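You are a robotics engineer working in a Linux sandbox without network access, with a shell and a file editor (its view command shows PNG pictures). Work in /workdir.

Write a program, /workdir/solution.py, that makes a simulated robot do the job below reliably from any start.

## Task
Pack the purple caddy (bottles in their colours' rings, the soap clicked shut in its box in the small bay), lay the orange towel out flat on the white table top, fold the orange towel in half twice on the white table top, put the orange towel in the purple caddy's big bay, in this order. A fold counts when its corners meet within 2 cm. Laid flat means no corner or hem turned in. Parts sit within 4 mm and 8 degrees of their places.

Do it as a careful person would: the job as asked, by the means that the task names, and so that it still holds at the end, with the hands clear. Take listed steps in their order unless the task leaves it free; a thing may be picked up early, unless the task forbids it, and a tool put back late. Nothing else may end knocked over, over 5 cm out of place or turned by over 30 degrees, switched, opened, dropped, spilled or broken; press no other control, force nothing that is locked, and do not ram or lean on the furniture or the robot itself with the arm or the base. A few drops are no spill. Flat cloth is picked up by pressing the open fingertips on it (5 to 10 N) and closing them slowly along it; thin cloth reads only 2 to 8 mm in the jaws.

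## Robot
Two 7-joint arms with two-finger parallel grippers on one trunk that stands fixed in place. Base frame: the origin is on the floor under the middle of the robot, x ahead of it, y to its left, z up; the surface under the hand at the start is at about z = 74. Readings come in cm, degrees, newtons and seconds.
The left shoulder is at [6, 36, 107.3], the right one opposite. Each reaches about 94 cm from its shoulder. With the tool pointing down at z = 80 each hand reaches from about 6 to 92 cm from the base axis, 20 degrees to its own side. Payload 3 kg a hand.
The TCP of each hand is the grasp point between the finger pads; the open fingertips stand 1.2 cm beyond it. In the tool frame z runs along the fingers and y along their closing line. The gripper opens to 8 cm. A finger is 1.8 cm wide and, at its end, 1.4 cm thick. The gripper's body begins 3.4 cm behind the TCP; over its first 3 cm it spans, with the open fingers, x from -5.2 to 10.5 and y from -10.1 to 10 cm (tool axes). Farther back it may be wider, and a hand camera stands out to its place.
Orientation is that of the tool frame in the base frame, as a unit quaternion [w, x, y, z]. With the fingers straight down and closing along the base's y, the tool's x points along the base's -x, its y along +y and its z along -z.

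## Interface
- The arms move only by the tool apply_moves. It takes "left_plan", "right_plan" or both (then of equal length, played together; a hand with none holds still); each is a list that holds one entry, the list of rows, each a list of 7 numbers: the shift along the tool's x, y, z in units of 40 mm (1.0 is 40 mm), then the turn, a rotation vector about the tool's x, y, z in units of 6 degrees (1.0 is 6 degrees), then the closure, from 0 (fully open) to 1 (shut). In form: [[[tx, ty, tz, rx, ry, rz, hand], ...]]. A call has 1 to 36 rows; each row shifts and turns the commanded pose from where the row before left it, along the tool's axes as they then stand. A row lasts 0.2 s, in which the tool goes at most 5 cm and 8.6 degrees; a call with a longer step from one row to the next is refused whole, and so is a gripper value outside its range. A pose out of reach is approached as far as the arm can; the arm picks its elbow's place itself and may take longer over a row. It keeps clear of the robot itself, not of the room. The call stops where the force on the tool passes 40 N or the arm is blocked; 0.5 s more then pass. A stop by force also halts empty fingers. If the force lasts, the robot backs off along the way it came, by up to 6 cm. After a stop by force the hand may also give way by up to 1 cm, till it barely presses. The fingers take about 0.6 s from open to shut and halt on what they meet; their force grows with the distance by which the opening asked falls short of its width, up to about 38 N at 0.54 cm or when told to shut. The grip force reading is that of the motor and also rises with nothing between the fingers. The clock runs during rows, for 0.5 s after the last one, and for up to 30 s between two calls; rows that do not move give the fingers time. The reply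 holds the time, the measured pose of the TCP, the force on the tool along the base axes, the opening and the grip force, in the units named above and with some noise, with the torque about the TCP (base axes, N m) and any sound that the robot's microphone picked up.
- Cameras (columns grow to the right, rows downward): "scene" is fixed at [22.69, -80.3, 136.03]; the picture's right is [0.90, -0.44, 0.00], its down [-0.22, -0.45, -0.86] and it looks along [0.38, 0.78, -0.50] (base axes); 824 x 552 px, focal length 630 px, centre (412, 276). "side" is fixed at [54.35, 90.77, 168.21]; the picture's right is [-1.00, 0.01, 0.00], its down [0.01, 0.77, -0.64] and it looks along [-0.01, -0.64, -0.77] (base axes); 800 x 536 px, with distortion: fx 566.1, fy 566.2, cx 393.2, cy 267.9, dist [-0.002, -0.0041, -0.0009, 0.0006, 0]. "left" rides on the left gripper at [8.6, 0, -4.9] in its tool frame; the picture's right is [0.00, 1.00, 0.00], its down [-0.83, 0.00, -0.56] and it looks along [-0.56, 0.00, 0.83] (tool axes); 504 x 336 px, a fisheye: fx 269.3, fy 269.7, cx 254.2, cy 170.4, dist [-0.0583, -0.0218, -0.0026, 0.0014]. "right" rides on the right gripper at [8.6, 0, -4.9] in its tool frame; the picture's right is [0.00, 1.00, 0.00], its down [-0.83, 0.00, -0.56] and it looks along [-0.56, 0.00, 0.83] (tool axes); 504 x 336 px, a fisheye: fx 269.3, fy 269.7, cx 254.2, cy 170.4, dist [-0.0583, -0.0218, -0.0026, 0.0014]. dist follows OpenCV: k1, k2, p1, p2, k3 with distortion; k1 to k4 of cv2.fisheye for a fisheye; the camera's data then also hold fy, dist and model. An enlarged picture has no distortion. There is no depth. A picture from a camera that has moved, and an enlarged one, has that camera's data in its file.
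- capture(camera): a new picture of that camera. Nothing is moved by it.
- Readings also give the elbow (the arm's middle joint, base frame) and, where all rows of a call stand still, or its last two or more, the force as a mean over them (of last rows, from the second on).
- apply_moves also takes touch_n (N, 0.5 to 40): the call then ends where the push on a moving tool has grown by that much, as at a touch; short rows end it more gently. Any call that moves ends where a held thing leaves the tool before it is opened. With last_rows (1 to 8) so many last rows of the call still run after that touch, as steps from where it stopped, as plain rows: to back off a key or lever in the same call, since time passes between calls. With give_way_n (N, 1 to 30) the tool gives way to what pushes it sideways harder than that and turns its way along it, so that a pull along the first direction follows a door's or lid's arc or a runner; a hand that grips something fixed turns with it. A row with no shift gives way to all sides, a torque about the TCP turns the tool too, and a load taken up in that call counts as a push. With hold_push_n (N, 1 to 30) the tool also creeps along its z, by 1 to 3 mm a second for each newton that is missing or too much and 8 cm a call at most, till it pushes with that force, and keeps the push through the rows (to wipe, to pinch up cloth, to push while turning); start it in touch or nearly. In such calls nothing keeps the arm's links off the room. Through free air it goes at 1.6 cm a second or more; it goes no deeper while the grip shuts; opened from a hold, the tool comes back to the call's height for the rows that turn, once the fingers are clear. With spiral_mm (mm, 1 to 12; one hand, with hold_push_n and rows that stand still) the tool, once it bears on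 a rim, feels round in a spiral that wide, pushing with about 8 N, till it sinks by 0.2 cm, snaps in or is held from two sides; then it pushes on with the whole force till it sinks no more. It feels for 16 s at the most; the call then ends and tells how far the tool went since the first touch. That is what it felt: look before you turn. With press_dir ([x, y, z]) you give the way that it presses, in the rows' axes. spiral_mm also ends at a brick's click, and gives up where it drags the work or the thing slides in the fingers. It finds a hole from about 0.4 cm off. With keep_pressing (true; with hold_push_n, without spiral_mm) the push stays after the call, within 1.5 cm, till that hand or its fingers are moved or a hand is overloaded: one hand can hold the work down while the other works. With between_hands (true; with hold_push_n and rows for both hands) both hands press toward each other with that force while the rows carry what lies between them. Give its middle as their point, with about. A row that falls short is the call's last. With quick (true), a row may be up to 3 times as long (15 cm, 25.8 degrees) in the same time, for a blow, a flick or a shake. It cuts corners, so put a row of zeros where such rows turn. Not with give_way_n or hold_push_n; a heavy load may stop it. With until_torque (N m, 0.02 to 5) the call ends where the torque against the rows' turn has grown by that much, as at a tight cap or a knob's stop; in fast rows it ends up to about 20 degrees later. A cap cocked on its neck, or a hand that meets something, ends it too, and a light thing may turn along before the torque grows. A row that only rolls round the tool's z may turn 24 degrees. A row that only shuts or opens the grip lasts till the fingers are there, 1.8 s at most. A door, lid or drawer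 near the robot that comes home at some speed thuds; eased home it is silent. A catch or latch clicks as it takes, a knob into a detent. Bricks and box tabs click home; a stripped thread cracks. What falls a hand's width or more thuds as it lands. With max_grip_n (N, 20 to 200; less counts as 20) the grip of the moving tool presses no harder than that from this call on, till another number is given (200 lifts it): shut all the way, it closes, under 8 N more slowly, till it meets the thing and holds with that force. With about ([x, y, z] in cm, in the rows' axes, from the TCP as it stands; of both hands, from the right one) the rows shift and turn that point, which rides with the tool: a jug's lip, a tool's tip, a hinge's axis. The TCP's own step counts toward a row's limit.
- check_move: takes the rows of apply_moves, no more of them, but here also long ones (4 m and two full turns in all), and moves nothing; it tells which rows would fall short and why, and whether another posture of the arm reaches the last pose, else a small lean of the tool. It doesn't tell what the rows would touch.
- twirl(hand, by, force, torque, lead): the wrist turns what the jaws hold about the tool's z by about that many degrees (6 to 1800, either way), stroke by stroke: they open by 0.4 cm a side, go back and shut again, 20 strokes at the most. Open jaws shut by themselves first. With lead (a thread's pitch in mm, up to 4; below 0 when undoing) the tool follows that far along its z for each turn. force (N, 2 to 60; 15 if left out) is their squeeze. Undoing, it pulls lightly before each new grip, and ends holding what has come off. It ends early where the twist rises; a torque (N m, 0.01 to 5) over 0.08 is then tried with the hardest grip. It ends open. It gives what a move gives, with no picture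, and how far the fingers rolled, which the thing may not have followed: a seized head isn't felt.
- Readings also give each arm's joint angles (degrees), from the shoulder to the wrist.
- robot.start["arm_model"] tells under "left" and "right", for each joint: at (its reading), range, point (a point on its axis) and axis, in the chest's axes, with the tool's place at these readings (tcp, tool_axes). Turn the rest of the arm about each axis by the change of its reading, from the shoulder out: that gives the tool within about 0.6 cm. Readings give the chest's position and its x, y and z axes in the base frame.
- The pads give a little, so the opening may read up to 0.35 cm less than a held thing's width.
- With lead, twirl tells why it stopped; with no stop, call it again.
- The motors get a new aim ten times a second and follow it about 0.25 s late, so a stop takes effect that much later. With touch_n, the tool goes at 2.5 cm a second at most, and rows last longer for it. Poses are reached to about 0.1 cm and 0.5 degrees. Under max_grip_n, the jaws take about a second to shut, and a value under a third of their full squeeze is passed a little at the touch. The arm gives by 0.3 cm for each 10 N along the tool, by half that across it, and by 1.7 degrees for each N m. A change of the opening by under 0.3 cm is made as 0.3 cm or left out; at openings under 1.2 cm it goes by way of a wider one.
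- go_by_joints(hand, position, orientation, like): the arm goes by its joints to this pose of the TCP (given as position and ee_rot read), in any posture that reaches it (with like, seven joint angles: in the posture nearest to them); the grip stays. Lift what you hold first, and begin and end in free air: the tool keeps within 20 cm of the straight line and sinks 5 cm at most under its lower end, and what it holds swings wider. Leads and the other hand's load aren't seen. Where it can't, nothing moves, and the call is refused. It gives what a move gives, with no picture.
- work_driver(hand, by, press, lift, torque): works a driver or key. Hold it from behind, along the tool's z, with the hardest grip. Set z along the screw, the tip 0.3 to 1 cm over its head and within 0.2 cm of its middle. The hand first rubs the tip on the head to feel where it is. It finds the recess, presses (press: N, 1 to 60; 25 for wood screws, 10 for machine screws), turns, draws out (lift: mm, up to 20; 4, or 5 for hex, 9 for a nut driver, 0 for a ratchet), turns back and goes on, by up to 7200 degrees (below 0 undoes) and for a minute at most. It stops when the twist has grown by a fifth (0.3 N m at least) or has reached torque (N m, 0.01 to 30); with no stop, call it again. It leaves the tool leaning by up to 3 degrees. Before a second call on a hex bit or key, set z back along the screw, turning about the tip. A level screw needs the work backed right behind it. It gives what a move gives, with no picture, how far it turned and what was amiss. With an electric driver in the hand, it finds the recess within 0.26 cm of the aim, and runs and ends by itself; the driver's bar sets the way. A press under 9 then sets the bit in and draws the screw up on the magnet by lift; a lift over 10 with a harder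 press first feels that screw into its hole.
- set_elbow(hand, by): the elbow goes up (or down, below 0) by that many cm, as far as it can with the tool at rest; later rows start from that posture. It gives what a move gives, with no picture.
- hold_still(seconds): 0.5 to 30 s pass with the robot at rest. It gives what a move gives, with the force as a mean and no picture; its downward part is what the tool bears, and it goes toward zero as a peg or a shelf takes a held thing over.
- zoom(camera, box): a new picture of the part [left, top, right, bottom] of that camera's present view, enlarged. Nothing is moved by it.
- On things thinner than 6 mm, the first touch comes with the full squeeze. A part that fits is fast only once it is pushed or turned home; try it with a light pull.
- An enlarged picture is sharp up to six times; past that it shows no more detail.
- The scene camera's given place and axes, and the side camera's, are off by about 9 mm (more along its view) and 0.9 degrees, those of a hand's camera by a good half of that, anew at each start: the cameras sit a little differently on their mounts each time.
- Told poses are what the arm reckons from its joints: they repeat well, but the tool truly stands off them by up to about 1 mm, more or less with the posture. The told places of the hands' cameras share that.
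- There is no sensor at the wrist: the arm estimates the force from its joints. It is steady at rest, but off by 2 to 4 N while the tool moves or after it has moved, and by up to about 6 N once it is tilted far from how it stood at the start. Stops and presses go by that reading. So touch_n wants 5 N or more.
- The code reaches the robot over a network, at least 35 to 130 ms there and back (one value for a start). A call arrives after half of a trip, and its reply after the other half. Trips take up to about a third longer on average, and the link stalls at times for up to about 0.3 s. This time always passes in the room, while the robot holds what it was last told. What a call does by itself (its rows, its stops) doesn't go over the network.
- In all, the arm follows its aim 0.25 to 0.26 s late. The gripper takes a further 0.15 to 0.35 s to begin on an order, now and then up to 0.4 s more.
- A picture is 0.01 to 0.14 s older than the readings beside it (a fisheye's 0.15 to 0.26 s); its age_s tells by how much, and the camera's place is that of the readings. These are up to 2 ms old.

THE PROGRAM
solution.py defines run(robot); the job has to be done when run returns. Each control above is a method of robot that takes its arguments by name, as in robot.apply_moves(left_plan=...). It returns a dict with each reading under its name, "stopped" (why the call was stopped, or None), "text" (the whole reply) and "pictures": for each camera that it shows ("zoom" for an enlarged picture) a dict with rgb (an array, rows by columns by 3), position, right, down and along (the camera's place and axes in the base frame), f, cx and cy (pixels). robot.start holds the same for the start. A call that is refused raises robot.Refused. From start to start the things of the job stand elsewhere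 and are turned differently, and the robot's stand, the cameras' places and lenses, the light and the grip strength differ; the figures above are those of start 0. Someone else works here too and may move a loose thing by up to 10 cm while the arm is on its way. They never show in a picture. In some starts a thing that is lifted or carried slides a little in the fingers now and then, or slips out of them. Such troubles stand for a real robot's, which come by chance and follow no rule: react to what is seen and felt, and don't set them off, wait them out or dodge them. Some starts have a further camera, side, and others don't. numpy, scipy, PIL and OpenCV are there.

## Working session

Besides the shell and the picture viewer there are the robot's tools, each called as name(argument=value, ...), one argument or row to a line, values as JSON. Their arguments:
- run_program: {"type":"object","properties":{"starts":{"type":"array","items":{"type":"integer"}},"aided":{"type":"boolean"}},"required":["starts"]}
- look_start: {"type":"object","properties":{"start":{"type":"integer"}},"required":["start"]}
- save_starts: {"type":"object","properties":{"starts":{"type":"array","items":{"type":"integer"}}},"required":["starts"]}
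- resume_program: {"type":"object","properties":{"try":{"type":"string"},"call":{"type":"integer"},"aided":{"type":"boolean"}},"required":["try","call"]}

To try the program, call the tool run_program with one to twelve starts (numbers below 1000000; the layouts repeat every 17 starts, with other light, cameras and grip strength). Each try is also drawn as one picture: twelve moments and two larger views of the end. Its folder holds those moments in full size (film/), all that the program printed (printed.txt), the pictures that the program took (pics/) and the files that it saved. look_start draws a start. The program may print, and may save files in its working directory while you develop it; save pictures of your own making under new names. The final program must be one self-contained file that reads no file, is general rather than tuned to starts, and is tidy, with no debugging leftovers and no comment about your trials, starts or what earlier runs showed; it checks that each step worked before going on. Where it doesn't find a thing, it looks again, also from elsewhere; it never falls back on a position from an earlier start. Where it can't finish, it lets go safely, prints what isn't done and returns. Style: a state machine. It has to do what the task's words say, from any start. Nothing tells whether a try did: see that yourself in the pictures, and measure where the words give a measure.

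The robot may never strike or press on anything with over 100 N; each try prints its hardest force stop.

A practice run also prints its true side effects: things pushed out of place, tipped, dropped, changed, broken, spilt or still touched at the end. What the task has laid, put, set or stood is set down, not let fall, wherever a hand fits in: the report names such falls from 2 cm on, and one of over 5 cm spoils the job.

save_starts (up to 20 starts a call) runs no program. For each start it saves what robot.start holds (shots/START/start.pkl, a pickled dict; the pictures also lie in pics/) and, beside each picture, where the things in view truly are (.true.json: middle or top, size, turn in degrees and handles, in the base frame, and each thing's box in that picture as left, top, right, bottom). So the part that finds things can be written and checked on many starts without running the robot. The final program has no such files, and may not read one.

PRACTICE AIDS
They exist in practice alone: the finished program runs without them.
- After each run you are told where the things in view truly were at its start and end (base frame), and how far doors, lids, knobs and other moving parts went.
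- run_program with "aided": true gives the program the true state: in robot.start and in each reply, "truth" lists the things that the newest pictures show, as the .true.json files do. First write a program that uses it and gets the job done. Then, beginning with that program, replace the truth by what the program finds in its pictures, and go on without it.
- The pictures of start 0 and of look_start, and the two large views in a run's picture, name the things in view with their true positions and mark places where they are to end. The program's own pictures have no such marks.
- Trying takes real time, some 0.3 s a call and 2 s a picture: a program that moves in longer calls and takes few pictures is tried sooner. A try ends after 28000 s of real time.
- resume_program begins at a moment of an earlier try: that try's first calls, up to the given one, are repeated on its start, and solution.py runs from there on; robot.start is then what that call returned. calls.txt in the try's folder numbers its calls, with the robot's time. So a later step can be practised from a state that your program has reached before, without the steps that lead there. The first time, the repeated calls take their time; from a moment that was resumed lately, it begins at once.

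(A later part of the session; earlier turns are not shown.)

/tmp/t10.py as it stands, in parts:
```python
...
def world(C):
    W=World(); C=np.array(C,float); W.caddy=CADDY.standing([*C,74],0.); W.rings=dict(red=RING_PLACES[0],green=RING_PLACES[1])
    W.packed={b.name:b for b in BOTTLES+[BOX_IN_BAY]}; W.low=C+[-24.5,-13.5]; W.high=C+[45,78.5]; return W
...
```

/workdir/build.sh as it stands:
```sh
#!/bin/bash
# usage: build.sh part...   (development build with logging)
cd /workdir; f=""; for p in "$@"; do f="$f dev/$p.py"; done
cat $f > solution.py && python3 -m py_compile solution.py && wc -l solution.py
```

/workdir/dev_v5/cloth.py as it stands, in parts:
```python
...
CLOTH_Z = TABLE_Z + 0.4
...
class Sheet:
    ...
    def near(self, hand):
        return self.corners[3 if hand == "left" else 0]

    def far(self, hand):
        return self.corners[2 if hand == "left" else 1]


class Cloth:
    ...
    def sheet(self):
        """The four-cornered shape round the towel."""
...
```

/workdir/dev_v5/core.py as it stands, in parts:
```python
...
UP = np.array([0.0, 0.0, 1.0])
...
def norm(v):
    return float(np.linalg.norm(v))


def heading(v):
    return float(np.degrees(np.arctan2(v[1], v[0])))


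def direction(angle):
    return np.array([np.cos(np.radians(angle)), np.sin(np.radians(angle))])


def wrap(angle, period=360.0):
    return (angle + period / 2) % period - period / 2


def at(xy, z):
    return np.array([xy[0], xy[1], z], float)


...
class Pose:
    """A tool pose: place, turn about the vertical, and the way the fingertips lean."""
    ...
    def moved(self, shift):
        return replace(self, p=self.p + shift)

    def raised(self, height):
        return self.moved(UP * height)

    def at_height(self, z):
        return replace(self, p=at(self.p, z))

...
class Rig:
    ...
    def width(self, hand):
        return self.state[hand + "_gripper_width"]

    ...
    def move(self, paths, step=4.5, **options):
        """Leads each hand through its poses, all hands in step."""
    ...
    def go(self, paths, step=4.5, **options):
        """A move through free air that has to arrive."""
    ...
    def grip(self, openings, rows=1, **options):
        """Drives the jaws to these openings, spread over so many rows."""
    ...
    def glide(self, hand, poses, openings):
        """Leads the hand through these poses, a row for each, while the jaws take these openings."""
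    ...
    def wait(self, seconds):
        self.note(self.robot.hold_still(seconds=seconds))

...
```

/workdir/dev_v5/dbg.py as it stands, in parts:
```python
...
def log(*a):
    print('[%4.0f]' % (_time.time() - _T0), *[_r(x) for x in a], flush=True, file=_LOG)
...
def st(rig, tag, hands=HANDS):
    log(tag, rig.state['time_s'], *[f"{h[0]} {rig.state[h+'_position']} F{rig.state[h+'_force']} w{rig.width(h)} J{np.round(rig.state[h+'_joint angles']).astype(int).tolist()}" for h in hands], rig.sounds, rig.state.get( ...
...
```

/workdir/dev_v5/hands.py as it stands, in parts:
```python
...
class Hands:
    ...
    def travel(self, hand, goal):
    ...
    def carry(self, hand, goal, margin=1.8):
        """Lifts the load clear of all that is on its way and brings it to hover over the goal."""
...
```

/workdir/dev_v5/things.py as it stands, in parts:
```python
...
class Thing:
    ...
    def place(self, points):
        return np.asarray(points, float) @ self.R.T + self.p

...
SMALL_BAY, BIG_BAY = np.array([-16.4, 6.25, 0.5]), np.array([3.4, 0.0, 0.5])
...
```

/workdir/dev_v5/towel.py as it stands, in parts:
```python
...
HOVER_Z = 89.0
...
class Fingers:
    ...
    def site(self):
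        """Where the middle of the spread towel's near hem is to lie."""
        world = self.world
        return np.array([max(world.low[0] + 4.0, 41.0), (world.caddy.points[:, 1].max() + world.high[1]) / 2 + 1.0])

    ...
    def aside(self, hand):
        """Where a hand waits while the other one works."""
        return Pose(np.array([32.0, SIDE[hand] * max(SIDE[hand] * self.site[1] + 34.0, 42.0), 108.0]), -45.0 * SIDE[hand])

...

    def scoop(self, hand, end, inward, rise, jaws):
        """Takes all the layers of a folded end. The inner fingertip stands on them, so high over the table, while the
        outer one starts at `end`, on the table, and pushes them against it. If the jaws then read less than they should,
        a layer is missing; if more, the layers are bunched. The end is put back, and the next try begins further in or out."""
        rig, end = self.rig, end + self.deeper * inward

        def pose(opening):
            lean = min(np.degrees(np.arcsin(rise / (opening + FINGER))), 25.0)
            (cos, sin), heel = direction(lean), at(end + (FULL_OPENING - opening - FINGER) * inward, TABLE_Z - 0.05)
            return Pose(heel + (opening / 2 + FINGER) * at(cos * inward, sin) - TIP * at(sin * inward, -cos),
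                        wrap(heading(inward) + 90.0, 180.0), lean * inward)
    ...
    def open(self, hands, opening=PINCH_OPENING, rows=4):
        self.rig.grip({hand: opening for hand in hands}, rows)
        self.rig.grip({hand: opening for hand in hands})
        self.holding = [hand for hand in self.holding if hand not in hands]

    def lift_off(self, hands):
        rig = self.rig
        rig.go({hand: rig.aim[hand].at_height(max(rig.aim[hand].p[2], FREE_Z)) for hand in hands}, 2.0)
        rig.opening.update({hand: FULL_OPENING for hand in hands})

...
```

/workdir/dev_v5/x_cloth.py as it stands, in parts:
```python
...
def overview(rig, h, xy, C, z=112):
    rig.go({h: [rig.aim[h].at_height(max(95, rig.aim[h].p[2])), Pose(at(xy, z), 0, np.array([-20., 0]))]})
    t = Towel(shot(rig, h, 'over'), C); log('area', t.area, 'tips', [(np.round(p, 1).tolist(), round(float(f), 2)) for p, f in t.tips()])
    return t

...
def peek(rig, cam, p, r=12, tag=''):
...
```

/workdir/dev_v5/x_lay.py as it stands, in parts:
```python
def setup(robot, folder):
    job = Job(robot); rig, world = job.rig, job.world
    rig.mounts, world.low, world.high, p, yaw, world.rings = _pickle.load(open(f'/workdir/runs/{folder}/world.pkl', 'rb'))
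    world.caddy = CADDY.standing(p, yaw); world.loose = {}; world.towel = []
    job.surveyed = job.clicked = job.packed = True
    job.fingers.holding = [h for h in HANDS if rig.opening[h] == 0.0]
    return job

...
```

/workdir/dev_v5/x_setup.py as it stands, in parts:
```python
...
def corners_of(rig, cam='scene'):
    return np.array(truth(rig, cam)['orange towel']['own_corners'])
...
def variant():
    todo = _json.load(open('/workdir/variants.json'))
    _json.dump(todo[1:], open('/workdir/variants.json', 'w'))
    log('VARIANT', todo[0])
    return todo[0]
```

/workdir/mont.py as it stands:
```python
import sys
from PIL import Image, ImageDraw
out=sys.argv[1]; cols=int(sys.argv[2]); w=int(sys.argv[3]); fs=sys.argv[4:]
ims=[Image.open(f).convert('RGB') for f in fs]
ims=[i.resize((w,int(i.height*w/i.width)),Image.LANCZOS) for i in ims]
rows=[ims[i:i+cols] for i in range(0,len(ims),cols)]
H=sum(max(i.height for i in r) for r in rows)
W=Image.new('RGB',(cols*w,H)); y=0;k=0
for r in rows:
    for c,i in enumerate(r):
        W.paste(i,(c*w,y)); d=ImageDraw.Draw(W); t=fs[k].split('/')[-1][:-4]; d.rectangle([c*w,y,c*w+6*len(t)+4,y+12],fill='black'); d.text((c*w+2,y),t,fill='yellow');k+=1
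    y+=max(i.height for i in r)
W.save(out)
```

```bash
cd /workdir && cat > dev/x_level.py <<'E'

def level_cycle(job, V):
    rig, fingers, hand = job.rig, job.fingers, 'right'
    cloth = fingers.overview(CLOTH_Z + 1.0); sheet = cloth.sheet()
    c = corners_of(rig, 'right'); o = c[np.argsort(c[:, 2])]
    log('CYCLE', V, 'rel', o[1:, :2] - o[0, :2], 'spread', max(norm((a - b)[:2]) for a in c for b in c))
    fingers.travel({"left": fingers.aside("left")})
    left, ahead = sheet.left, sheet.ahead
    W, z = V.get('W', 8.0), V.get('z', 75.75)
    if V['end'] == 'closed':
        end, inward = (sheet.near('left') + sheet.far('left')) / 2, -left
    else:
        end, inward = o[3, :2] + V.get('across', 6.5) * ahead, left
    inner = end + (V.get('overlap', 1.5) + W) * inward
    def pose(w, inner=inner, inward=inward, z=z, yaw=heading(ahead)):
        return Pose(at(inner - w / 2 * inward, z), yaw)
    rig.opening[hand] = W
    fingers.travel({hand: pose(W).at_height(HOVER_Z)})
    rig.go({hand: pose(W).raised(3.5)}); rig.go({hand: pose(W)}, 0.3); rig.wait(0.5)
    st(rig, 'pressed', [hand])
    ws = np.linspace(W, 1.5, V.get('rows', 17))[1:]
    fingers.holding.append(hand)
    rig.glide(hand, [pose(w) for w in ws], ws)
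    st(rig, 'glided', [hand])
    rig.grip({hand: 0.0})
    st(rig, 'pinched', [hand])
    peek(rig, rig.aim[hand].p, 'scooped')
    g = rig.aim[hand].p
    hang = 23.0 - V.get('overlap', 1.5) - W
    peeled = Pose(g + at((hang - 1) * inward, hang + 3), heading(ahead))
    fingers.carry([{hand: pose} for pose in (peeled, peeled.at_height(100.0))], 2.5)
    rig.wait(1.0)
    st(rig, 'hanging', [hand])
    peek(rig, rig.aim[hand].p - UP * 9, 'hanging', 20)
    sign = 1.0 if V['end'] == 'closed' else -1.0
    if V.get('bay'):
        caddy = job.world.caddy; way = direction(wrap(caddy.yaw, 180.0)); z += 0.5
        goal = Pose(at(caddy.place(BIG_BAY)[:2] + 3.0 * way, z), heading(way) - 90.0 * sign)
    else:
        way = np.array([0.0, sign]); goal = Pose(np.array([52.0, fingers.site[1] - 11.0 + sign * 3.0, z]), 0.0)
    path = [goal.moved(at(-a * way, b)) for a, b in ((hang + 3, hang + 9), (hang + 3, hang + 3), (hang - 1, hang + 0.5), (1.0, 2.5), (0.0, 0.0))]
    fingers.carry([{hand: path[0]}], 2.5)
    rig.wait(1.5)
    fingers.carry([{hand: pose} for pose in path[1:-1]], 1.5)
    rig.move({hand: path[-1].raised(V.get('up', 0.3))}, 0.3)
    st(rig, 'down', [hand])
    peek(rig, rig.aim[hand].p - at(3 * way, 0), 'down', 20)
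    spread = np.linspace(0.0, W - rig.width(hand), 15)[1:]
    rig.glide(hand, [rig.aim[hand].moved(at(way, 0) * more / 2) for more in spread], rig.width(hand) + spread)
    st(rig, 'opened', [hand])
    fingers.holding = []
    fingers.lift_off([hand])
    peek(rig, rig.aim[hand].p * [1, 1, 0] + [0, 0, 76] - at(5 * way, 0), 'released', 20)


def run(robot):
    V = variant()
    job = setup(robot, V.get('world', '041_start10'))
    job.fingers.holding = []; job.rig.opening.update(left=8.0, right=8.0)
    for k, W in enumerate(V['cycles']):
        level_cycle(job, W)
    job.fingers.overview()
    c = corners_of(job.rig, 'right'); o = c[np.argsort(c[:, 2])]
    log('FINAL rel', o[1:, :2] - o[0, :2], 'spread', max(norm((a - b)[:2]) for a in c for b in c))
E
echo '[{"cycles":[{"end":"open"},{"end":"open"}]},{"cycles":[{"end":"closed"},{"end":"closed"}]}]' > variants.json
./build.sh core view things plan world hands survey packing cloth towel dbg job x_setup x_level
```

```text
2606 solution.py
```

resume_program(
  try="091_start10",
  call=343,
  aided=true,
)

```text
start 10: the program ran to its end; ended at 797 s after 70 calls; force stops 0; side effects: none; picture: runs/122_start10/film.png
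truly, at the start (base frame, cm): soap box middle [36.3, 16.4, 75.8], turned 89.0 degrees; soap bar middle [48.9, 10.4, 75.7], turned -120.0 degrees; shampoo bottle middle [27.6, 19.6, 79.5], turned 165.0 degrees; rinse bottle middle [61.0, 9.2, 79.5], turned -73.0 degrees; soap box lid middle [33.1, 4.7, 75.3], turned -167.0 degrees; orange towel middle [50.8, -20.5, 76.6], its own corners [[43.9, -11.3, 74.8], [51.8, -19.5, 74.3], [60.9, -31.7, 74.3], [45.8, -13.0, 78.8]], 22% lying open; white table top top [58.5, -17.5, 74.0], turned -90.0 degrees; purple caddy's big bay top [51.4, -50.0, 74.5], turned -90.0 degrees; bath caddy middle [48.0, -50.0, 76.9], turned -90.0 degrees; floor fan vanes middle [58.8, 51.9, 99.0], turned to 0.0 degrees (shut 0.0, open 180.0)
truly, at the end (base frame, cm): soap box middle [31.6, -43.8, 76.3], turned -90.0 degrees; shampoo bottle middle [31.7, -51.7, 80.0], turned 156.0 degrees; rinse bottle middle [31.5, -58.2, 80.0], turned -152.0 degrees; soap box lid middle [31.6, -43.8, 78.9], turned 90.0 degrees; orange towel middle [52.1, -15.8, 75.9], its own corners [[46.7, -25.3, 74.3], [46.5, -25.7, 74.8], [46.9, -17.9, 74.5], [47.7, -17.2, 74.3]], 22% lying open; white table top top [58.5, -17.5, 74.0], turned -90.0 degrees; purple caddy's big bay top [51.4, -50.0, 74.5], turned -90.0 degrees; floor fan vanes middle [58.8, 51.9, 99.0], turned to 0.0 degrees (shut 0.0, open 180.0)
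truly, parts that move: floor fan vanes turns from 0 (shut) to 180 (open) degrees: 0 at the start, 0 to 0 on the way, 0 at the end
```

```bash
cd /workdir; grep -v "cloth [0-9]" runs/122_start10/log.txt | sed -E 's/ J\[[^]]*\]//' | cut -c1-200; python3 mont.py /tmp/m.png 4 480 runs/122_start10/z*.png
```

```text
[   0] VARIANT {'cycles': [{'end': 'open'}, {'end': 'open'}]}
[   7] CYCLE {'end': 'open'} rel [[-0.4, -0.4], [-1.0, -0.3], [-0.6, 0.0]] spread 1.04
[  25] pressed 714.4 r [54.15, -22.14, 76.4] F[-3.1, -2.8, 15.0] w7.96  None
[  40] glided 719.0 r [54.37, -19.28, 76.3] F[-0.6, -8.2, 26.2] w1.83  None
[  44] pinched 719.9 r [54.37, -19.24, 76.3] F[0.1, -10.3, 26.4] w1.56  None
[  47] scooped [31.95, 42.0, 108.03] [[48.1, -24.3, 75.7], [49.3, -23.7, 76.1], [48.7, -23.8, 74.4], [48.7, -24.3, 75.0]]
[  68] hanging 725.0 r [53.75, -6.35, 99.25] F[1.9, -0.3, -1.9] w1.52  None
[  70] hanging [32.0, 42.0, 108.01] [[46.8, -9.7, 95.8], [47.8, -9.9, 97.5], [47.8, -8.6, 93.7], [47.7, -9.4, 94.3]]
[ 100] down 735.2 r [52.19, -17.54, 76.77] F[-2.3, 2.1, 14.7] w1.52  None
[ 103] down [31.97, 42.01, 108.02] [[46.0, -22.5, 74.9], [47.0, -21.7, 75.6], [46.9, -17.8, 74.6], [46.7, -19.0, 74.3]]
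[ 109] opened 738.8 r [52.29, -20.68, 76.54] F[1.1, 4.6, 10.3] w8.0  None
[ 113] released [32.01, 42.0, 108.01] [[45.5, -24.9, 74.3], [45.8, -24.9, 75.0], [46.9, -18.3, 74.3], [46.4, -21.2, 74.3]]
[ 118] CYCLE {'end': 'open'} rel [[1.4, 6.6], [0.9, 3.7], [0.3, 0.0]] spread 6.75
[ 128] pressed 763.4 r [52.22, -19.14, 76.35] F[-1.3, -0.3, 14.6] w7.96  None
[ 136] glided 767.1 r [52.32, -16.25, 76.23] F[0.2, -8.8, 25.5] w2.15  None
[ 138] pinched 767.9 r [52.32, -16.26, 76.23] F[-0.6, -8.6, 26.2] w2.15  None
[ 140] scooped [31.98, 42.02, 108.0] [[47.4, -22.6, 74.4], [47.9, -22.3, 75.0], [46.3, -17.3, 74.3], [46.5, -19.1, 74.3]]
[ 162] hanging 772.9 r [51.78, -3.39, 99.3] F[1.5, 1.4, -2.3] w2.07  None
[ 164] hanging [32.0, 42.01, 108.0] [[46.3, -7.6, 95.1], [46.4, -8.1, 96.3], [45.8, -4.3, 97.3], [46.5, -5.8, 94.2]]
[ 186] down 782.8 r [52.05, -17.51, 76.6] F[-1.5, 4.5, 13.0] w1.99  None
[ 188] down [31.97, 42.02, 108.0] [[47.6, -23.0, 74.3], [47.5, -23.3, 74.8], [46.4, -17.1, 74.6], [47.5, -16.3, 74.2]]
[ 194] opened 786.4 r [52.07, -20.56, 76.35] F[0.9, 3.5, 6.4] w8.0  None
[ 198] released [32.0, 42.01, 107.99] [[46.7, -25.3, 74.3], [46.5, -25.7, 74.8], [46.9, -17.9, 74.5], [47.7, -17.2, 74.3]]
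[ 204] FINAL rel [[1.0, 8.1], [0.2, 7.4], [-0.2, -0.4]] spread 8.58
```

View /tmp/m.png

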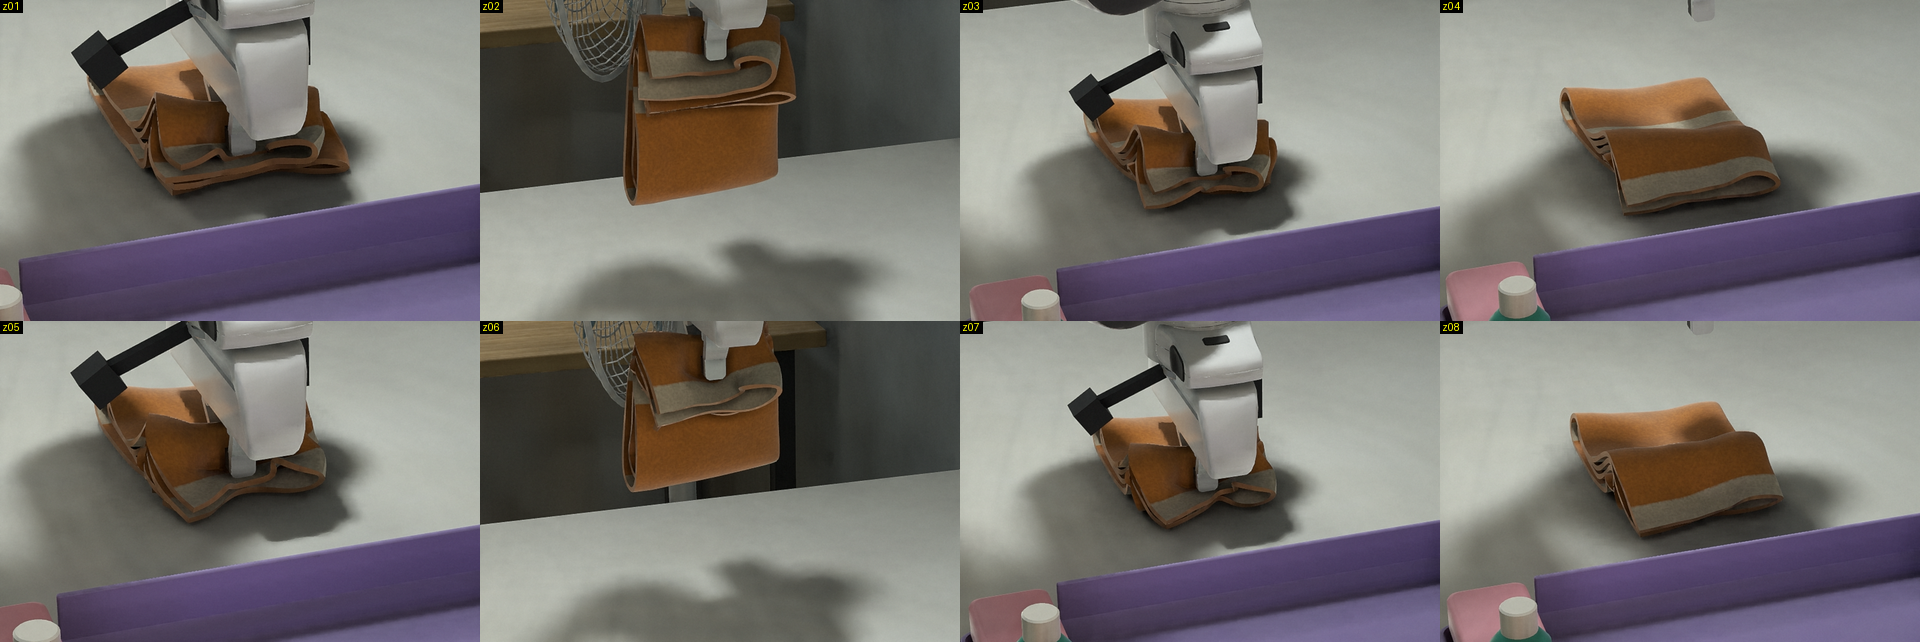

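```bash
cd /workdir && echo '[{"cycles":[{"end":"closed","z":75.9,"overlap":1.2},{"end":"closed","z":75.9,"overlap":1.2}]}]' > variants.json
```

```text
(no output)
```

resume_program(
  try="091_start10",
  call=343,
  aided=true,
)

```text
start 10: the program ran to its end; ended at 797 s after 70 calls; force stops 0; side effects: none; picture: runs/123_start10/film.png
truly, at the start (base frame, cm): soap box middle [36.3, 16.4, 75.8], turned 89.0 degrees; soap bar middle [48.9, 10.4, 75.7], turned -120.0 degrees; shampoo bottle middle [27.6, 19.6, 79.5], turned 165.0 degrees; rinse bottle middle [61.0, 9.2, 79.5], turned -73.0 degrees; soap box lid middle [33.1, 4.7, 75.3], turned -167.0 degrees; orange towel middle [50.8, -20.5, 76.6], its own corners [[43.9, -11.3, 74.8], [51.8, -19.5, 74.3], [60.9, -31.7, 74.3], [45.8, -13.0, 78.8]], 22% lying open; white table top top [58.5, -17.5, 74.0], turned -90.0 degrees; purple caddy's big bay top [51.4, -50.0, 74.5], turned -90.0 degrees; bath caddy middle [48.0, -50.0, 76.9], turned -90.0 degrees; floor fan vanes middle [58.8, 51.9, 99.0], turned to 0.0 degrees (shut 0.0, open 180.0)
truly, at the end (base frame, cm): soap box middle [31.6, -43.8, 76.3], turned -90.0 degrees; shampoo bottle middle [31.7, -51.7, 80.0], turned 156.0 degrees; rinse bottle middle [31.5, -58.2, 80.0], turned -152.0 degrees; soap box lid middle [31.6, -43.8, 78.9], turned 90.0 degrees; orange towel middle [52.3, -13.7, 75.8], its own corners [[46.1, -24.1, 75.5], [45.2, -22.1, 76.1], [45.7, -22.5, 74.3], [46.0, -23.6, 74.9]], 21% lying open; white table top top [58.5, -17.5, 74.0], turned -90.0 degrees; purple caddy's big bay top [51.4, -50.0, 74.5], turned -90.0 degrees; floor fan vanes middle [58.8, 51.9, 99.0], turned to 0.0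 degrees (shut 0.0, open 180.0)
truly, parts that move: floor fan vanes turns from 0 (shut) to 180 (open) degrees: 0 at the start, 0 to 0 on the way, 0 at the end
```

```bash
cd /workdir; grep -v "cloth [0-9]" runs/123_start10/log.txt | sed -E 's/ J\[[^]]*\]//' | cut -c1-200; python3 mont.py /tmp/m.png 4 480 runs/123_start10/z*.png
```

```text
[   0] VARIANT {'cycles': [{'end': 'closed', 'z': 75.9, 'overlap': 1.2}, {'end': 'closed', 'z': 75.9, 'overlap': 1.2}]}
[   5] CYCLE {'end': 'closed', 'z': 75.9, 'overlap': 1.2} rel [[-0.4, -0.4], [-1.0, -0.3], [-0.6, 0.0]] spread 1.04
[  14] pressed 714.5 r [53.77, -10.46, 76.33] F[-1.9, -1.4, 11.2] w8.0  None
[  20] glided 718.2 r [53.91, -13.44, 76.45] F[-1.4, 4.1, 10.8] w1.95  None
[  22] pinched 719.5 r [53.93, -13.47, 76.48] F[-1.8, 4.1, 10.7] w1.79  None
[  24] scooped [31.99, 42.0, 107.99] [[47.5, -28.1, 75.5], [48.0, -27.7, 76.1], [48.5, -27.8, 74.3], [48.1, -28.3, 75.0]]
[  32] hanging 724.3 r [54.03, -26.45, 100.03] F[0.7, -0.9, -1.3] w1.64  None
[  34] hanging [32.01, 41.99, 107.98] [[48.0, -29.2, 84.4], [47.1, -29.8, 86.7], [48.1, -27.0, 82.8], [48.7, -28.4, 83.3]]
[  51] down 734.5 r [52.04, -11.67, 76.79] F[-1.2, -2.7, 9.2] w1.64  None
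[  53] down [31.99, 41.99, 107.99] [[46.0, -27.4, 75.5], [45.3, -25.7, 76.2], [45.9, -26.1, 74.3], [46.0, -26.7, 74.9]]
[  58] opened 738.1 r [52.03, -8.47, 76.54] F[0.1, -2.0, 4.1] w8.0  None
[  62] released [32.02, 41.99, 107.98] [[46.0, -27.5, 75.5], [45.4, -25.7, 76.1], [45.9, -26.1, 74.3], [46.0, -26.8, 74.9]]
[  67] CYCLE {'end': 'closed', 'z': 75.9, 'overlap': 1.2} rel [[0.1, -0.7], [0.1, -1.4], [-0.5, 0.4]] spread 1.9
[  76] pressed 762.6 r [52.27, -11.82, 76.47] F[-1.6, 0.2, 8.8] w8.0  None
[  83] glided 766.4 r [52.31, -14.78, 76.63] F[-1.6, 2.8, 11.1] w2.11  None
[  85] pinched 767.2 r [52.31, -14.78, 76.63] F[-1.3, 2.6, 10.8] w2.11  None
[  87] scooped [32.01, 41.98, 108.03] [[46.1, -26.9, 75.5], [45.5, -25.2, 76.2], [46.0, -25.7, 74.3], [46.1, -26.4, 74.9]]
[  96] hanging 772.0 r [52.02, -27.83, 100.21] F[-1.0, 1.2, -2.3] w2.07  None
[  98] hanging [32.03, 41.97, 108.03] [[45.9, -31.7, 87.8], [44.7, -31.9, 90.3], [45.9, -29.4, 86.2], [46.7, -30.8, 86.8]]
[ 118] down 782.0 r [52.02, -11.63, 76.81] F[-0.1, -2.9, 8.1] w2.07  None
[ 120] down [32.01, 41.97, 108.04] [[46.3, -24.3, 75.4], [45.4, -22.3, 76.2], [45.7, -22.5, 74.3], [46.0, -23.6, 74.9]]
[ 126] opened 785.6 r [51.99, -8.75, 76.65] F[0.7, -1.7, 2.1] w7.96  None
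[ 130] released [32.03, 41.97, 108.03] [[46.1, -24.1, 75.5], [45.2, -22.1, 76.1], [45.7, -22.5, 74.3], [46.0, -23.6, 74.9]]
[ 136] FINAL rel [[0.3, -1.1], [0.4, -1.6], [-0.5, 0.4]] spread 2.19
```

View /tmp/m.png

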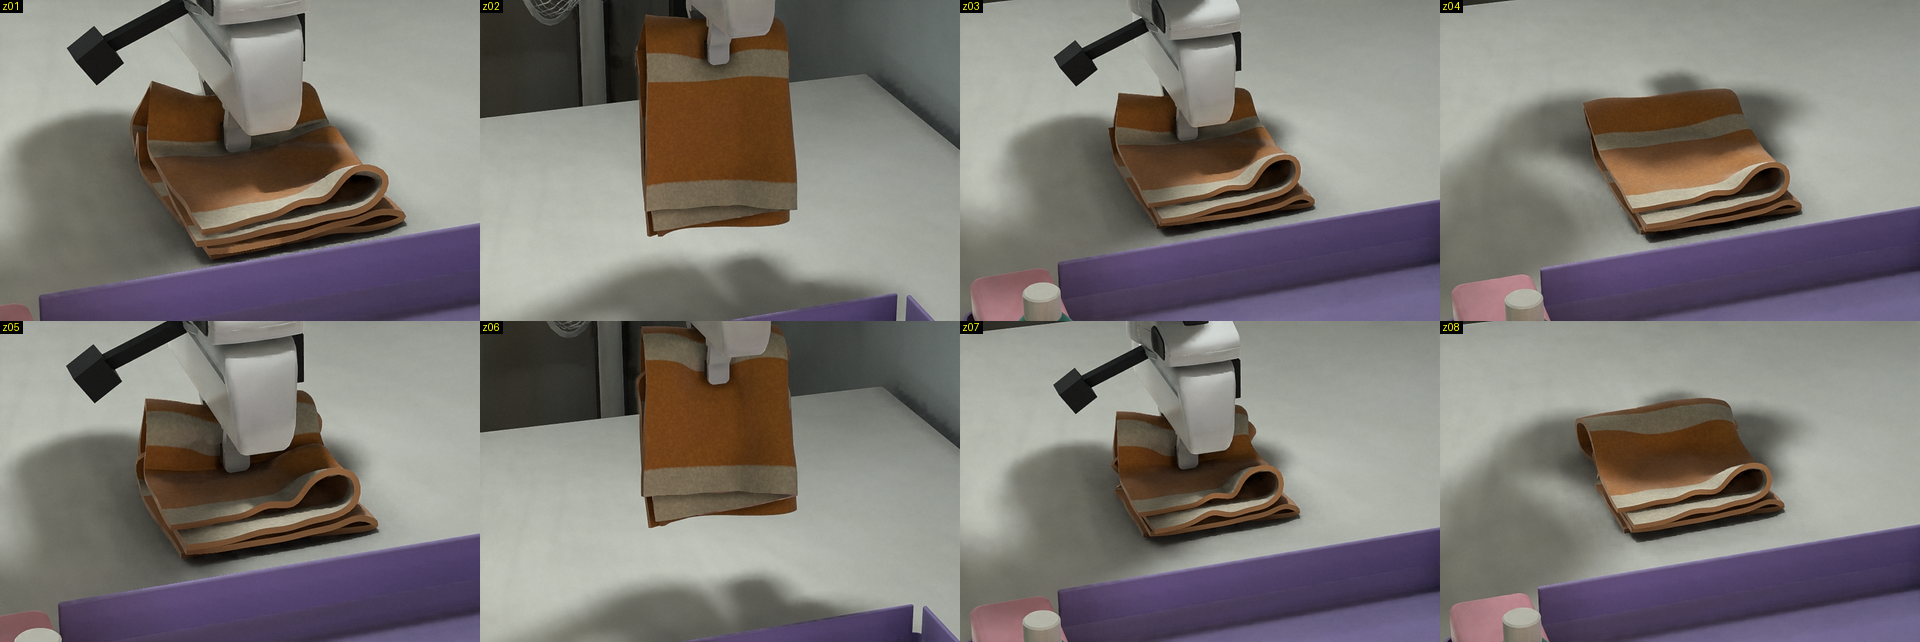

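```bash
cd /workdir && python3 - <<'E'
s=open('dev/towel.py').read()
s=s.replace("def scoop(self, hand, end, inward, rise, jaws):","def scoop(self, hand, end, inward, rise, jaws, sink=0.05):").replace("TABLE_Z - 0.05)","TABLE_Z - sink)")
open('dev/towel.py','w').write(s)
s=open('dev/x_level.py').read()
s=s.replace("end, inward = (sheet.near('left') + sheet.far('left')) / 2, -left","end, inward = sheet.near('left') + V.get('across', 6.9) * ahead, -left")
s=s.replace("""    rig.go({hand: pose(W).raised(3.5)}); rig.go""","""    if 'rise' in V:
        fingers.scoop(hand, o[0, :2] + V.get('across', 6.5) * ahead - V.get('out', 0.5) * left, left, V['rise'], (0.9, 2.5), V['sink'])
        V['overlap'] = -0.5
    else:
        level(job, V, pose, W, hand)
    rest(job, V, hand, W, z, inward, ahead)


def level(job, V, pose, W, hand):
    rig, fingers = job.rig, job.fingers
    rig.go({hand: pose(W).raised(3.5)}); rig.go""")
s=s.replace("""    peek(rig, rig.aim[hand].p, 'scooped')""","""

def rest(job, V, hand, W, z, inward, ahead):
    rig, fingers = job.rig, job.fingers
    peek(rig, rig.aim[hand].p, 'scooped')""")
open('dev/x_level.py','w').write(s)
E
echo '[{"cycles":[{"end":"closed","z":75.9,"overlap":1.2,"across":3.8}]},{"cycles":[{"end":"open","z":76.6,"rise":1.15,"sink":0.3,"across":4.5},{"end":"open","z":76.6,"rise":1.15,"sink":0.3,"across":4.5}]}]' > variants.json
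./build.sh core view things plan world hands survey packing cloth towel dbg job x_setup x_level
```

```text
2620 solution.py
```

resume_program(
  try="091_start10",
  call=343,
  aided=true,
)

```text
start 10: the program ran to its end; ended at 750 s after 39 calls; force stops 0; side effects: none; picture: runs/124_start10/film.png
truly, at the start (base frame, cm): soap box middle [36.3, 16.4, 75.8], turned 89.0 degrees; soap bar middle [48.9, 10.4, 75.7], turned -120.0 degrees; shampoo bottle middle [27.6, 19.6, 79.5], turned 165.0 degrees; rinse bottle middle [61.0, 9.2, 79.5], turned -73.0 degrees; soap box lid middle [33.1, 4.7, 75.3], turned -167.0 degrees; orange towel middle [50.8, -20.5, 76.6], its own corners [[43.9, -11.3, 74.8], [51.8, -19.5, 74.3], [60.9, -31.7, 74.3], [45.8, -13.0, 78.8]], 22% lying open; white table top top [58.5, -17.5, 74.0], turned -90.0 degrees; purple caddy's big bay top [51.4, -50.0, 74.5], turned -90.0 degrees; bath caddy middle [48.0, -50.0, 76.9], turned -90.0 degrees; floor fan vanes middle [58.8, 51.9, 99.0], turned to 0.0 degrees (shut 0.0, open 180.0)
truly, at the end (base frame, cm): soap box middle [31.6, -43.8, 76.3], turned -90.0 degrees; shampoo bottle middle [31.7, -51.7, 80.0], turned 156.0 degrees; rinse bottle middle [31.5, -58.2, 80.0], turned -152.0 degrees; soap box lid middle [31.6, -43.8, 78.9], turned 90.0 degrees; orange towel middle [54.6, -16.6, 75.5], its own corners [[46.5, -26.3, 75.5], [46.9, -25.0, 76.1], [46.9, -25.0, 74.4], [47.6, -26.5, 75.0]], 24% lying open; white table top top [58.5, -17.5, 74.0], turned -90.0 degrees; purple caddy's big bay top [51.4, -50.0, 74.5], turned -90.0 degrees; floor fan vanes middle [58.8, 51.9, 99.0], turned to 0.0 degrees (shut 0.0, open 180.0)
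truly, parts that move: floor fan vanes turns from 0 (shut) to 180 (open) degrees: 0 at the start, 0 to 0 on the way, 0 at the end
```

resume_program(
  try="091_start10",
  call=343,
  aided=true,
)

```text
start 10: the program ran to its end; ended at 799 s after 71 calls; force stops 0; side effects: none; picture: runs/125_start10/film.png
truly, at the start (base frame, cm): soap box middle [36.3, 16.4, 75.8], turned 89.0 degrees; soap bar middle [48.9, 10.4, 75.7], turned -120.0 degrees; shampoo bottle middle [27.6, 19.6, 79.5], turned 165.0 degrees; rinse bottle middle [61.0, 9.2, 79.5], turned -73.0 degrees; soap box lid middle [33.1, 4.7, 75.3], turned -167.0 degrees; orange towel middle [50.8, -20.5, 76.6], its own corners [[43.9, -11.3, 74.8], [51.8, -19.5, 74.3], [60.9, -31.7, 74.3], [45.8, -13.0, 78.8]], 22% lying open; white table top top [58.5, -17.5, 74.0], turned -90.0 degrees; purple caddy's big bay top [51.4, -50.0, 74.5], turned -90.0 degrees; bath caddy middle [48.0, -50.0, 76.9], turned -90.0 degrees; floor fan vanes middle [58.8, 51.9, 99.0], turned to 0.0 degrees (shut 0.0, open 180.0)
truly, at the end (base frame, cm): soap box middle [31.6, -43.8, 76.3], turned -90.0 degrees; shampoo bottle middle [31.7, -51.7, 80.0], turned 156.0 degrees; rinse bottle middle [31.5, -58.2, 80.0], turned -152.0 degrees; soap box lid middle [31.6, -43.8, 78.9], turned 90.0 degrees; orange towel middle [52.5, -14.0, 75.4], its own corners [[46.7, -24.6, 76.0], [47.0, -24.6, 76.8], [47.6, -24.8, 74.3], [47.3, -24.8, 75.5]], 25% lying open; white table top top [58.5, -17.5, 74.0], turned -90.0 degrees; purple caddy's big bay top [51.4, -50.0, 74.5], turned -90.0 degrees; floor fan vanes middle [58.8, 51.9, 99.0], turned to 0.0 degrees (shut 0.0, open 180.0)
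truly, parts that move: floor fan vanes turns from 0 (shut) to 180 (open) degrees: 0 at the start, 0 to 0 on the way, 0 at the end
```

```bash
cd /workdir; grep -hv "cloth [0-9]" runs/12[45]_start10/log.txt | sed -E 's/ J\[[^]]*\]//' | cut -c1-200; python3 mont.py /tmp/m.png 4 480 runs/12[45]_start10/z*.png
```

```text
[   0] VARIANT {'cycles': [{'end': 'closed', 'z': 75.9, 'overlap': 1.2, 'across': 3.8}]}
[   5] CYCLE {'end': 'closed', 'z': 75.9, 'overlap': 1.2, 'across': 3.8} rel [[-0.4, -0.4], [-1.0, -0.3], [-0.6, 0.0]] spread 1.04
[  14] pressed 714.3 r [50.65, -10.44, 76.37] F[-2.3, 0.9, 11.6] w7.96  None
[  21] glided 718.9 r [50.86, -13.42, 76.51] F[0.4, 4.8, 11.4] w1.91  None
[  24] pinched 720.2 r [50.85, -13.44, 76.55] F[0.2, 3.2, 11.7] w1.72  None
[  26] scooped [31.99, 42.02, 108.01] [[47.1, -27.7, 75.5], [47.3, -27.1, 76.1], [48.2, -27.6, 74.3], [47.8, -28.1, 75.0]]
[  34] hanging 725.0 r [51.05, -26.5, 100.04] F[0.9, 1.4, -1.6] w1.6  None
[  35] hanging [32.01, 42.01, 108.01] [[46.3, -28.9, 84.5], [46.9, -29.7, 86.3], [46.5, -25.6, 83.0], [47.6, -27.2, 83.3]]
[  54] down 735.3 r [52.03, -11.69, 76.83] F[-1.4, -4.6, 11.6] w1.56  None
[  56] down [31.99, 42.01, 108.02] [[46.3, -26.2, 75.5], [46.8, -24.9, 76.1], [46.7, -24.8, 74.3], [47.4, -26.3, 75.0]]
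[  62] opened 738.9 r [52.04, -8.49, 76.51] F[0.7, -2.7, 4.7] w8.0  None
[  65] released [32.02, 42.01, 108.0] [[46.5, -26.3, 75.5], [46.9, -25.0, 76.1], [46.9, -25.0, 74.4], [47.6, -26.5, 75.0]]
[  70] FINAL rel [[0.7, -1.5], [-0.4, -1.3], [0.0, 0.0]] spread 1.66
[   2] VARIANT {'cycles': [{'end': 'open', 'z': 76.6, 'rise': 1.15, 'sink': 0.3, 'across': 4.5}, {'end': 'open', 'z': 76.6, 'rise': 1.15, 'sink': 0.3, 'across': 4.5}]}
[   8] CYCLE {'end': 'open', 'z': 76.6, 'rise': 1.15, 'sink': 0.3, 'across': 4.5} rel [[-0.4, -0.4], [-1.0, -0.3], [-0.6, 0.0]] spread 1.04
[  15] pressed [ 52.72904349 -24.39308404  75.55162413] 712.5 r [52.8, -24.42, 76.09] F[-0.7, -0.9, 13.2] w7.96  None
[  16]    NOW before [[47.5, -28.2, 75.5], [47.9, -27.8, 76.7], [48.3, -27.8, 74.3], [48.1, -28.2, 74.8]] 78.4
[  28] pinched 718.5 r [52.81, -21.54, 76.0] F[-1.3, -1.6, 9.1] w1.52  None
[  30] scooped [31.99, 41.99, 108.01] [[48.4, -23.5, 75.8], [48.5, -22.1, 79.6], [49.0, -22.0, 75.1], [48.8, -22.9, 74.9]]
[  41] hanging 723.5 r [52.37, -6.91, 100.01] F[0.3, 1.3, -2.2] w1.48  None
[  43] hanging [32.01, 41.99, 108.01] [[48.0, -8.9, 100.4], [48.1, -5.8, 103.4], [48.4, -7.7, 99.2], [48.4, -8.8, 99.4]]
[  75] down 734.5 r [52.05, -17.69, 77.09] F[0.2, -0.9, 3.5] w1.44  None
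[  77] down [32.0, 41.99, 108.01] [[47.7, -19.6, 77.5], [47.8, -16.5, 80.5], [48.1, -18.5, 76.4], [48.1, -19.6, 76.5]]
[  83] opened 738.1 r [51.99, -20.86, 77.01] F[0.9, 0.8, 0.0] w8.0  None
[  87] released [32.02, 41.99, 108.0] [[47.3, -24.2, 76.0], [47.5, -23.9, 76.9], [48.5, -24.1, 74.3], [48.0, -24.5, 75.4]]
[  93] CYCLE {'end': 'open', 'z': 76.6, 'rise': 1.15, 'sink': 0.3, 'across': 4.5} rel [[-0.5, -0.4], [-1.2, -0.1], [-1.0, 0.2]] spread 1.2
[ 101] pressed [ 52.74576905 -20.46723965  75.55162413] 761.1 r [52.77, -20.46, 75.88] F[-1.8, 0.7, 7.3] w8.0  None
[ 102]    NOW before [[47.2, -24.1, 76.0], [47.4, -23.7, 76.9], [48.5, -24.1, 74.3], [48.0, -24.4, 75.5]] 78.3
[ 114] pinched 767.2 r [52.65, -17.58, 75.98] F[0.0, -1.5, 6.6] w1.33  None
[ 116] scooped [31.98, 42.0, 108.02] [[47.5, -20.9, 76.9], [47.8, -21.2, 79.0], [49.6, -19.9, 74.6], [49.0, -20.8, 75.3]]
[ 138] hanging 772.2 r [51.5, -2.97, 100.07] F[-0.7, 1.4, -0.9] w1.25  None
[ 141] hanging [31.99, 42.0, 108.01] [[46.3, -5.5, 101.6], [46.5, -4.8, 103.9], [47.7, -5.4, 99.0], [47.5, -6.0, 100.1]]
[ 168] down 782.7 r [51.99, -17.66, 77.14] F[0.8, 0.7, 1.5] w1.25  None
[ 171] down [31.99, 42.0, 108.01] [[46.7, -19.7, 78.8], [46.8, -19.0, 81.1], [48.0, -19.8, 76.1], [47.8, -20.3, 77.2]]
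[ 180] opened 786.3 r [51.95, -21.06, 77.04] F[1.5, 1.5, 0.0] w8.0  None
[ 185] released [32.0, 42.0, 108.01] [[46.7, -24.6, 76.0], [47.0, -24.6, 76.8], [47.6, -24.8, 74.3], [47.3, -24.8, 75.5]]
[ 193] FINAL rel [[-0.3, 0.0], [-0.9, 0.2], [-0.6, 0.2]] spread 0.92
```

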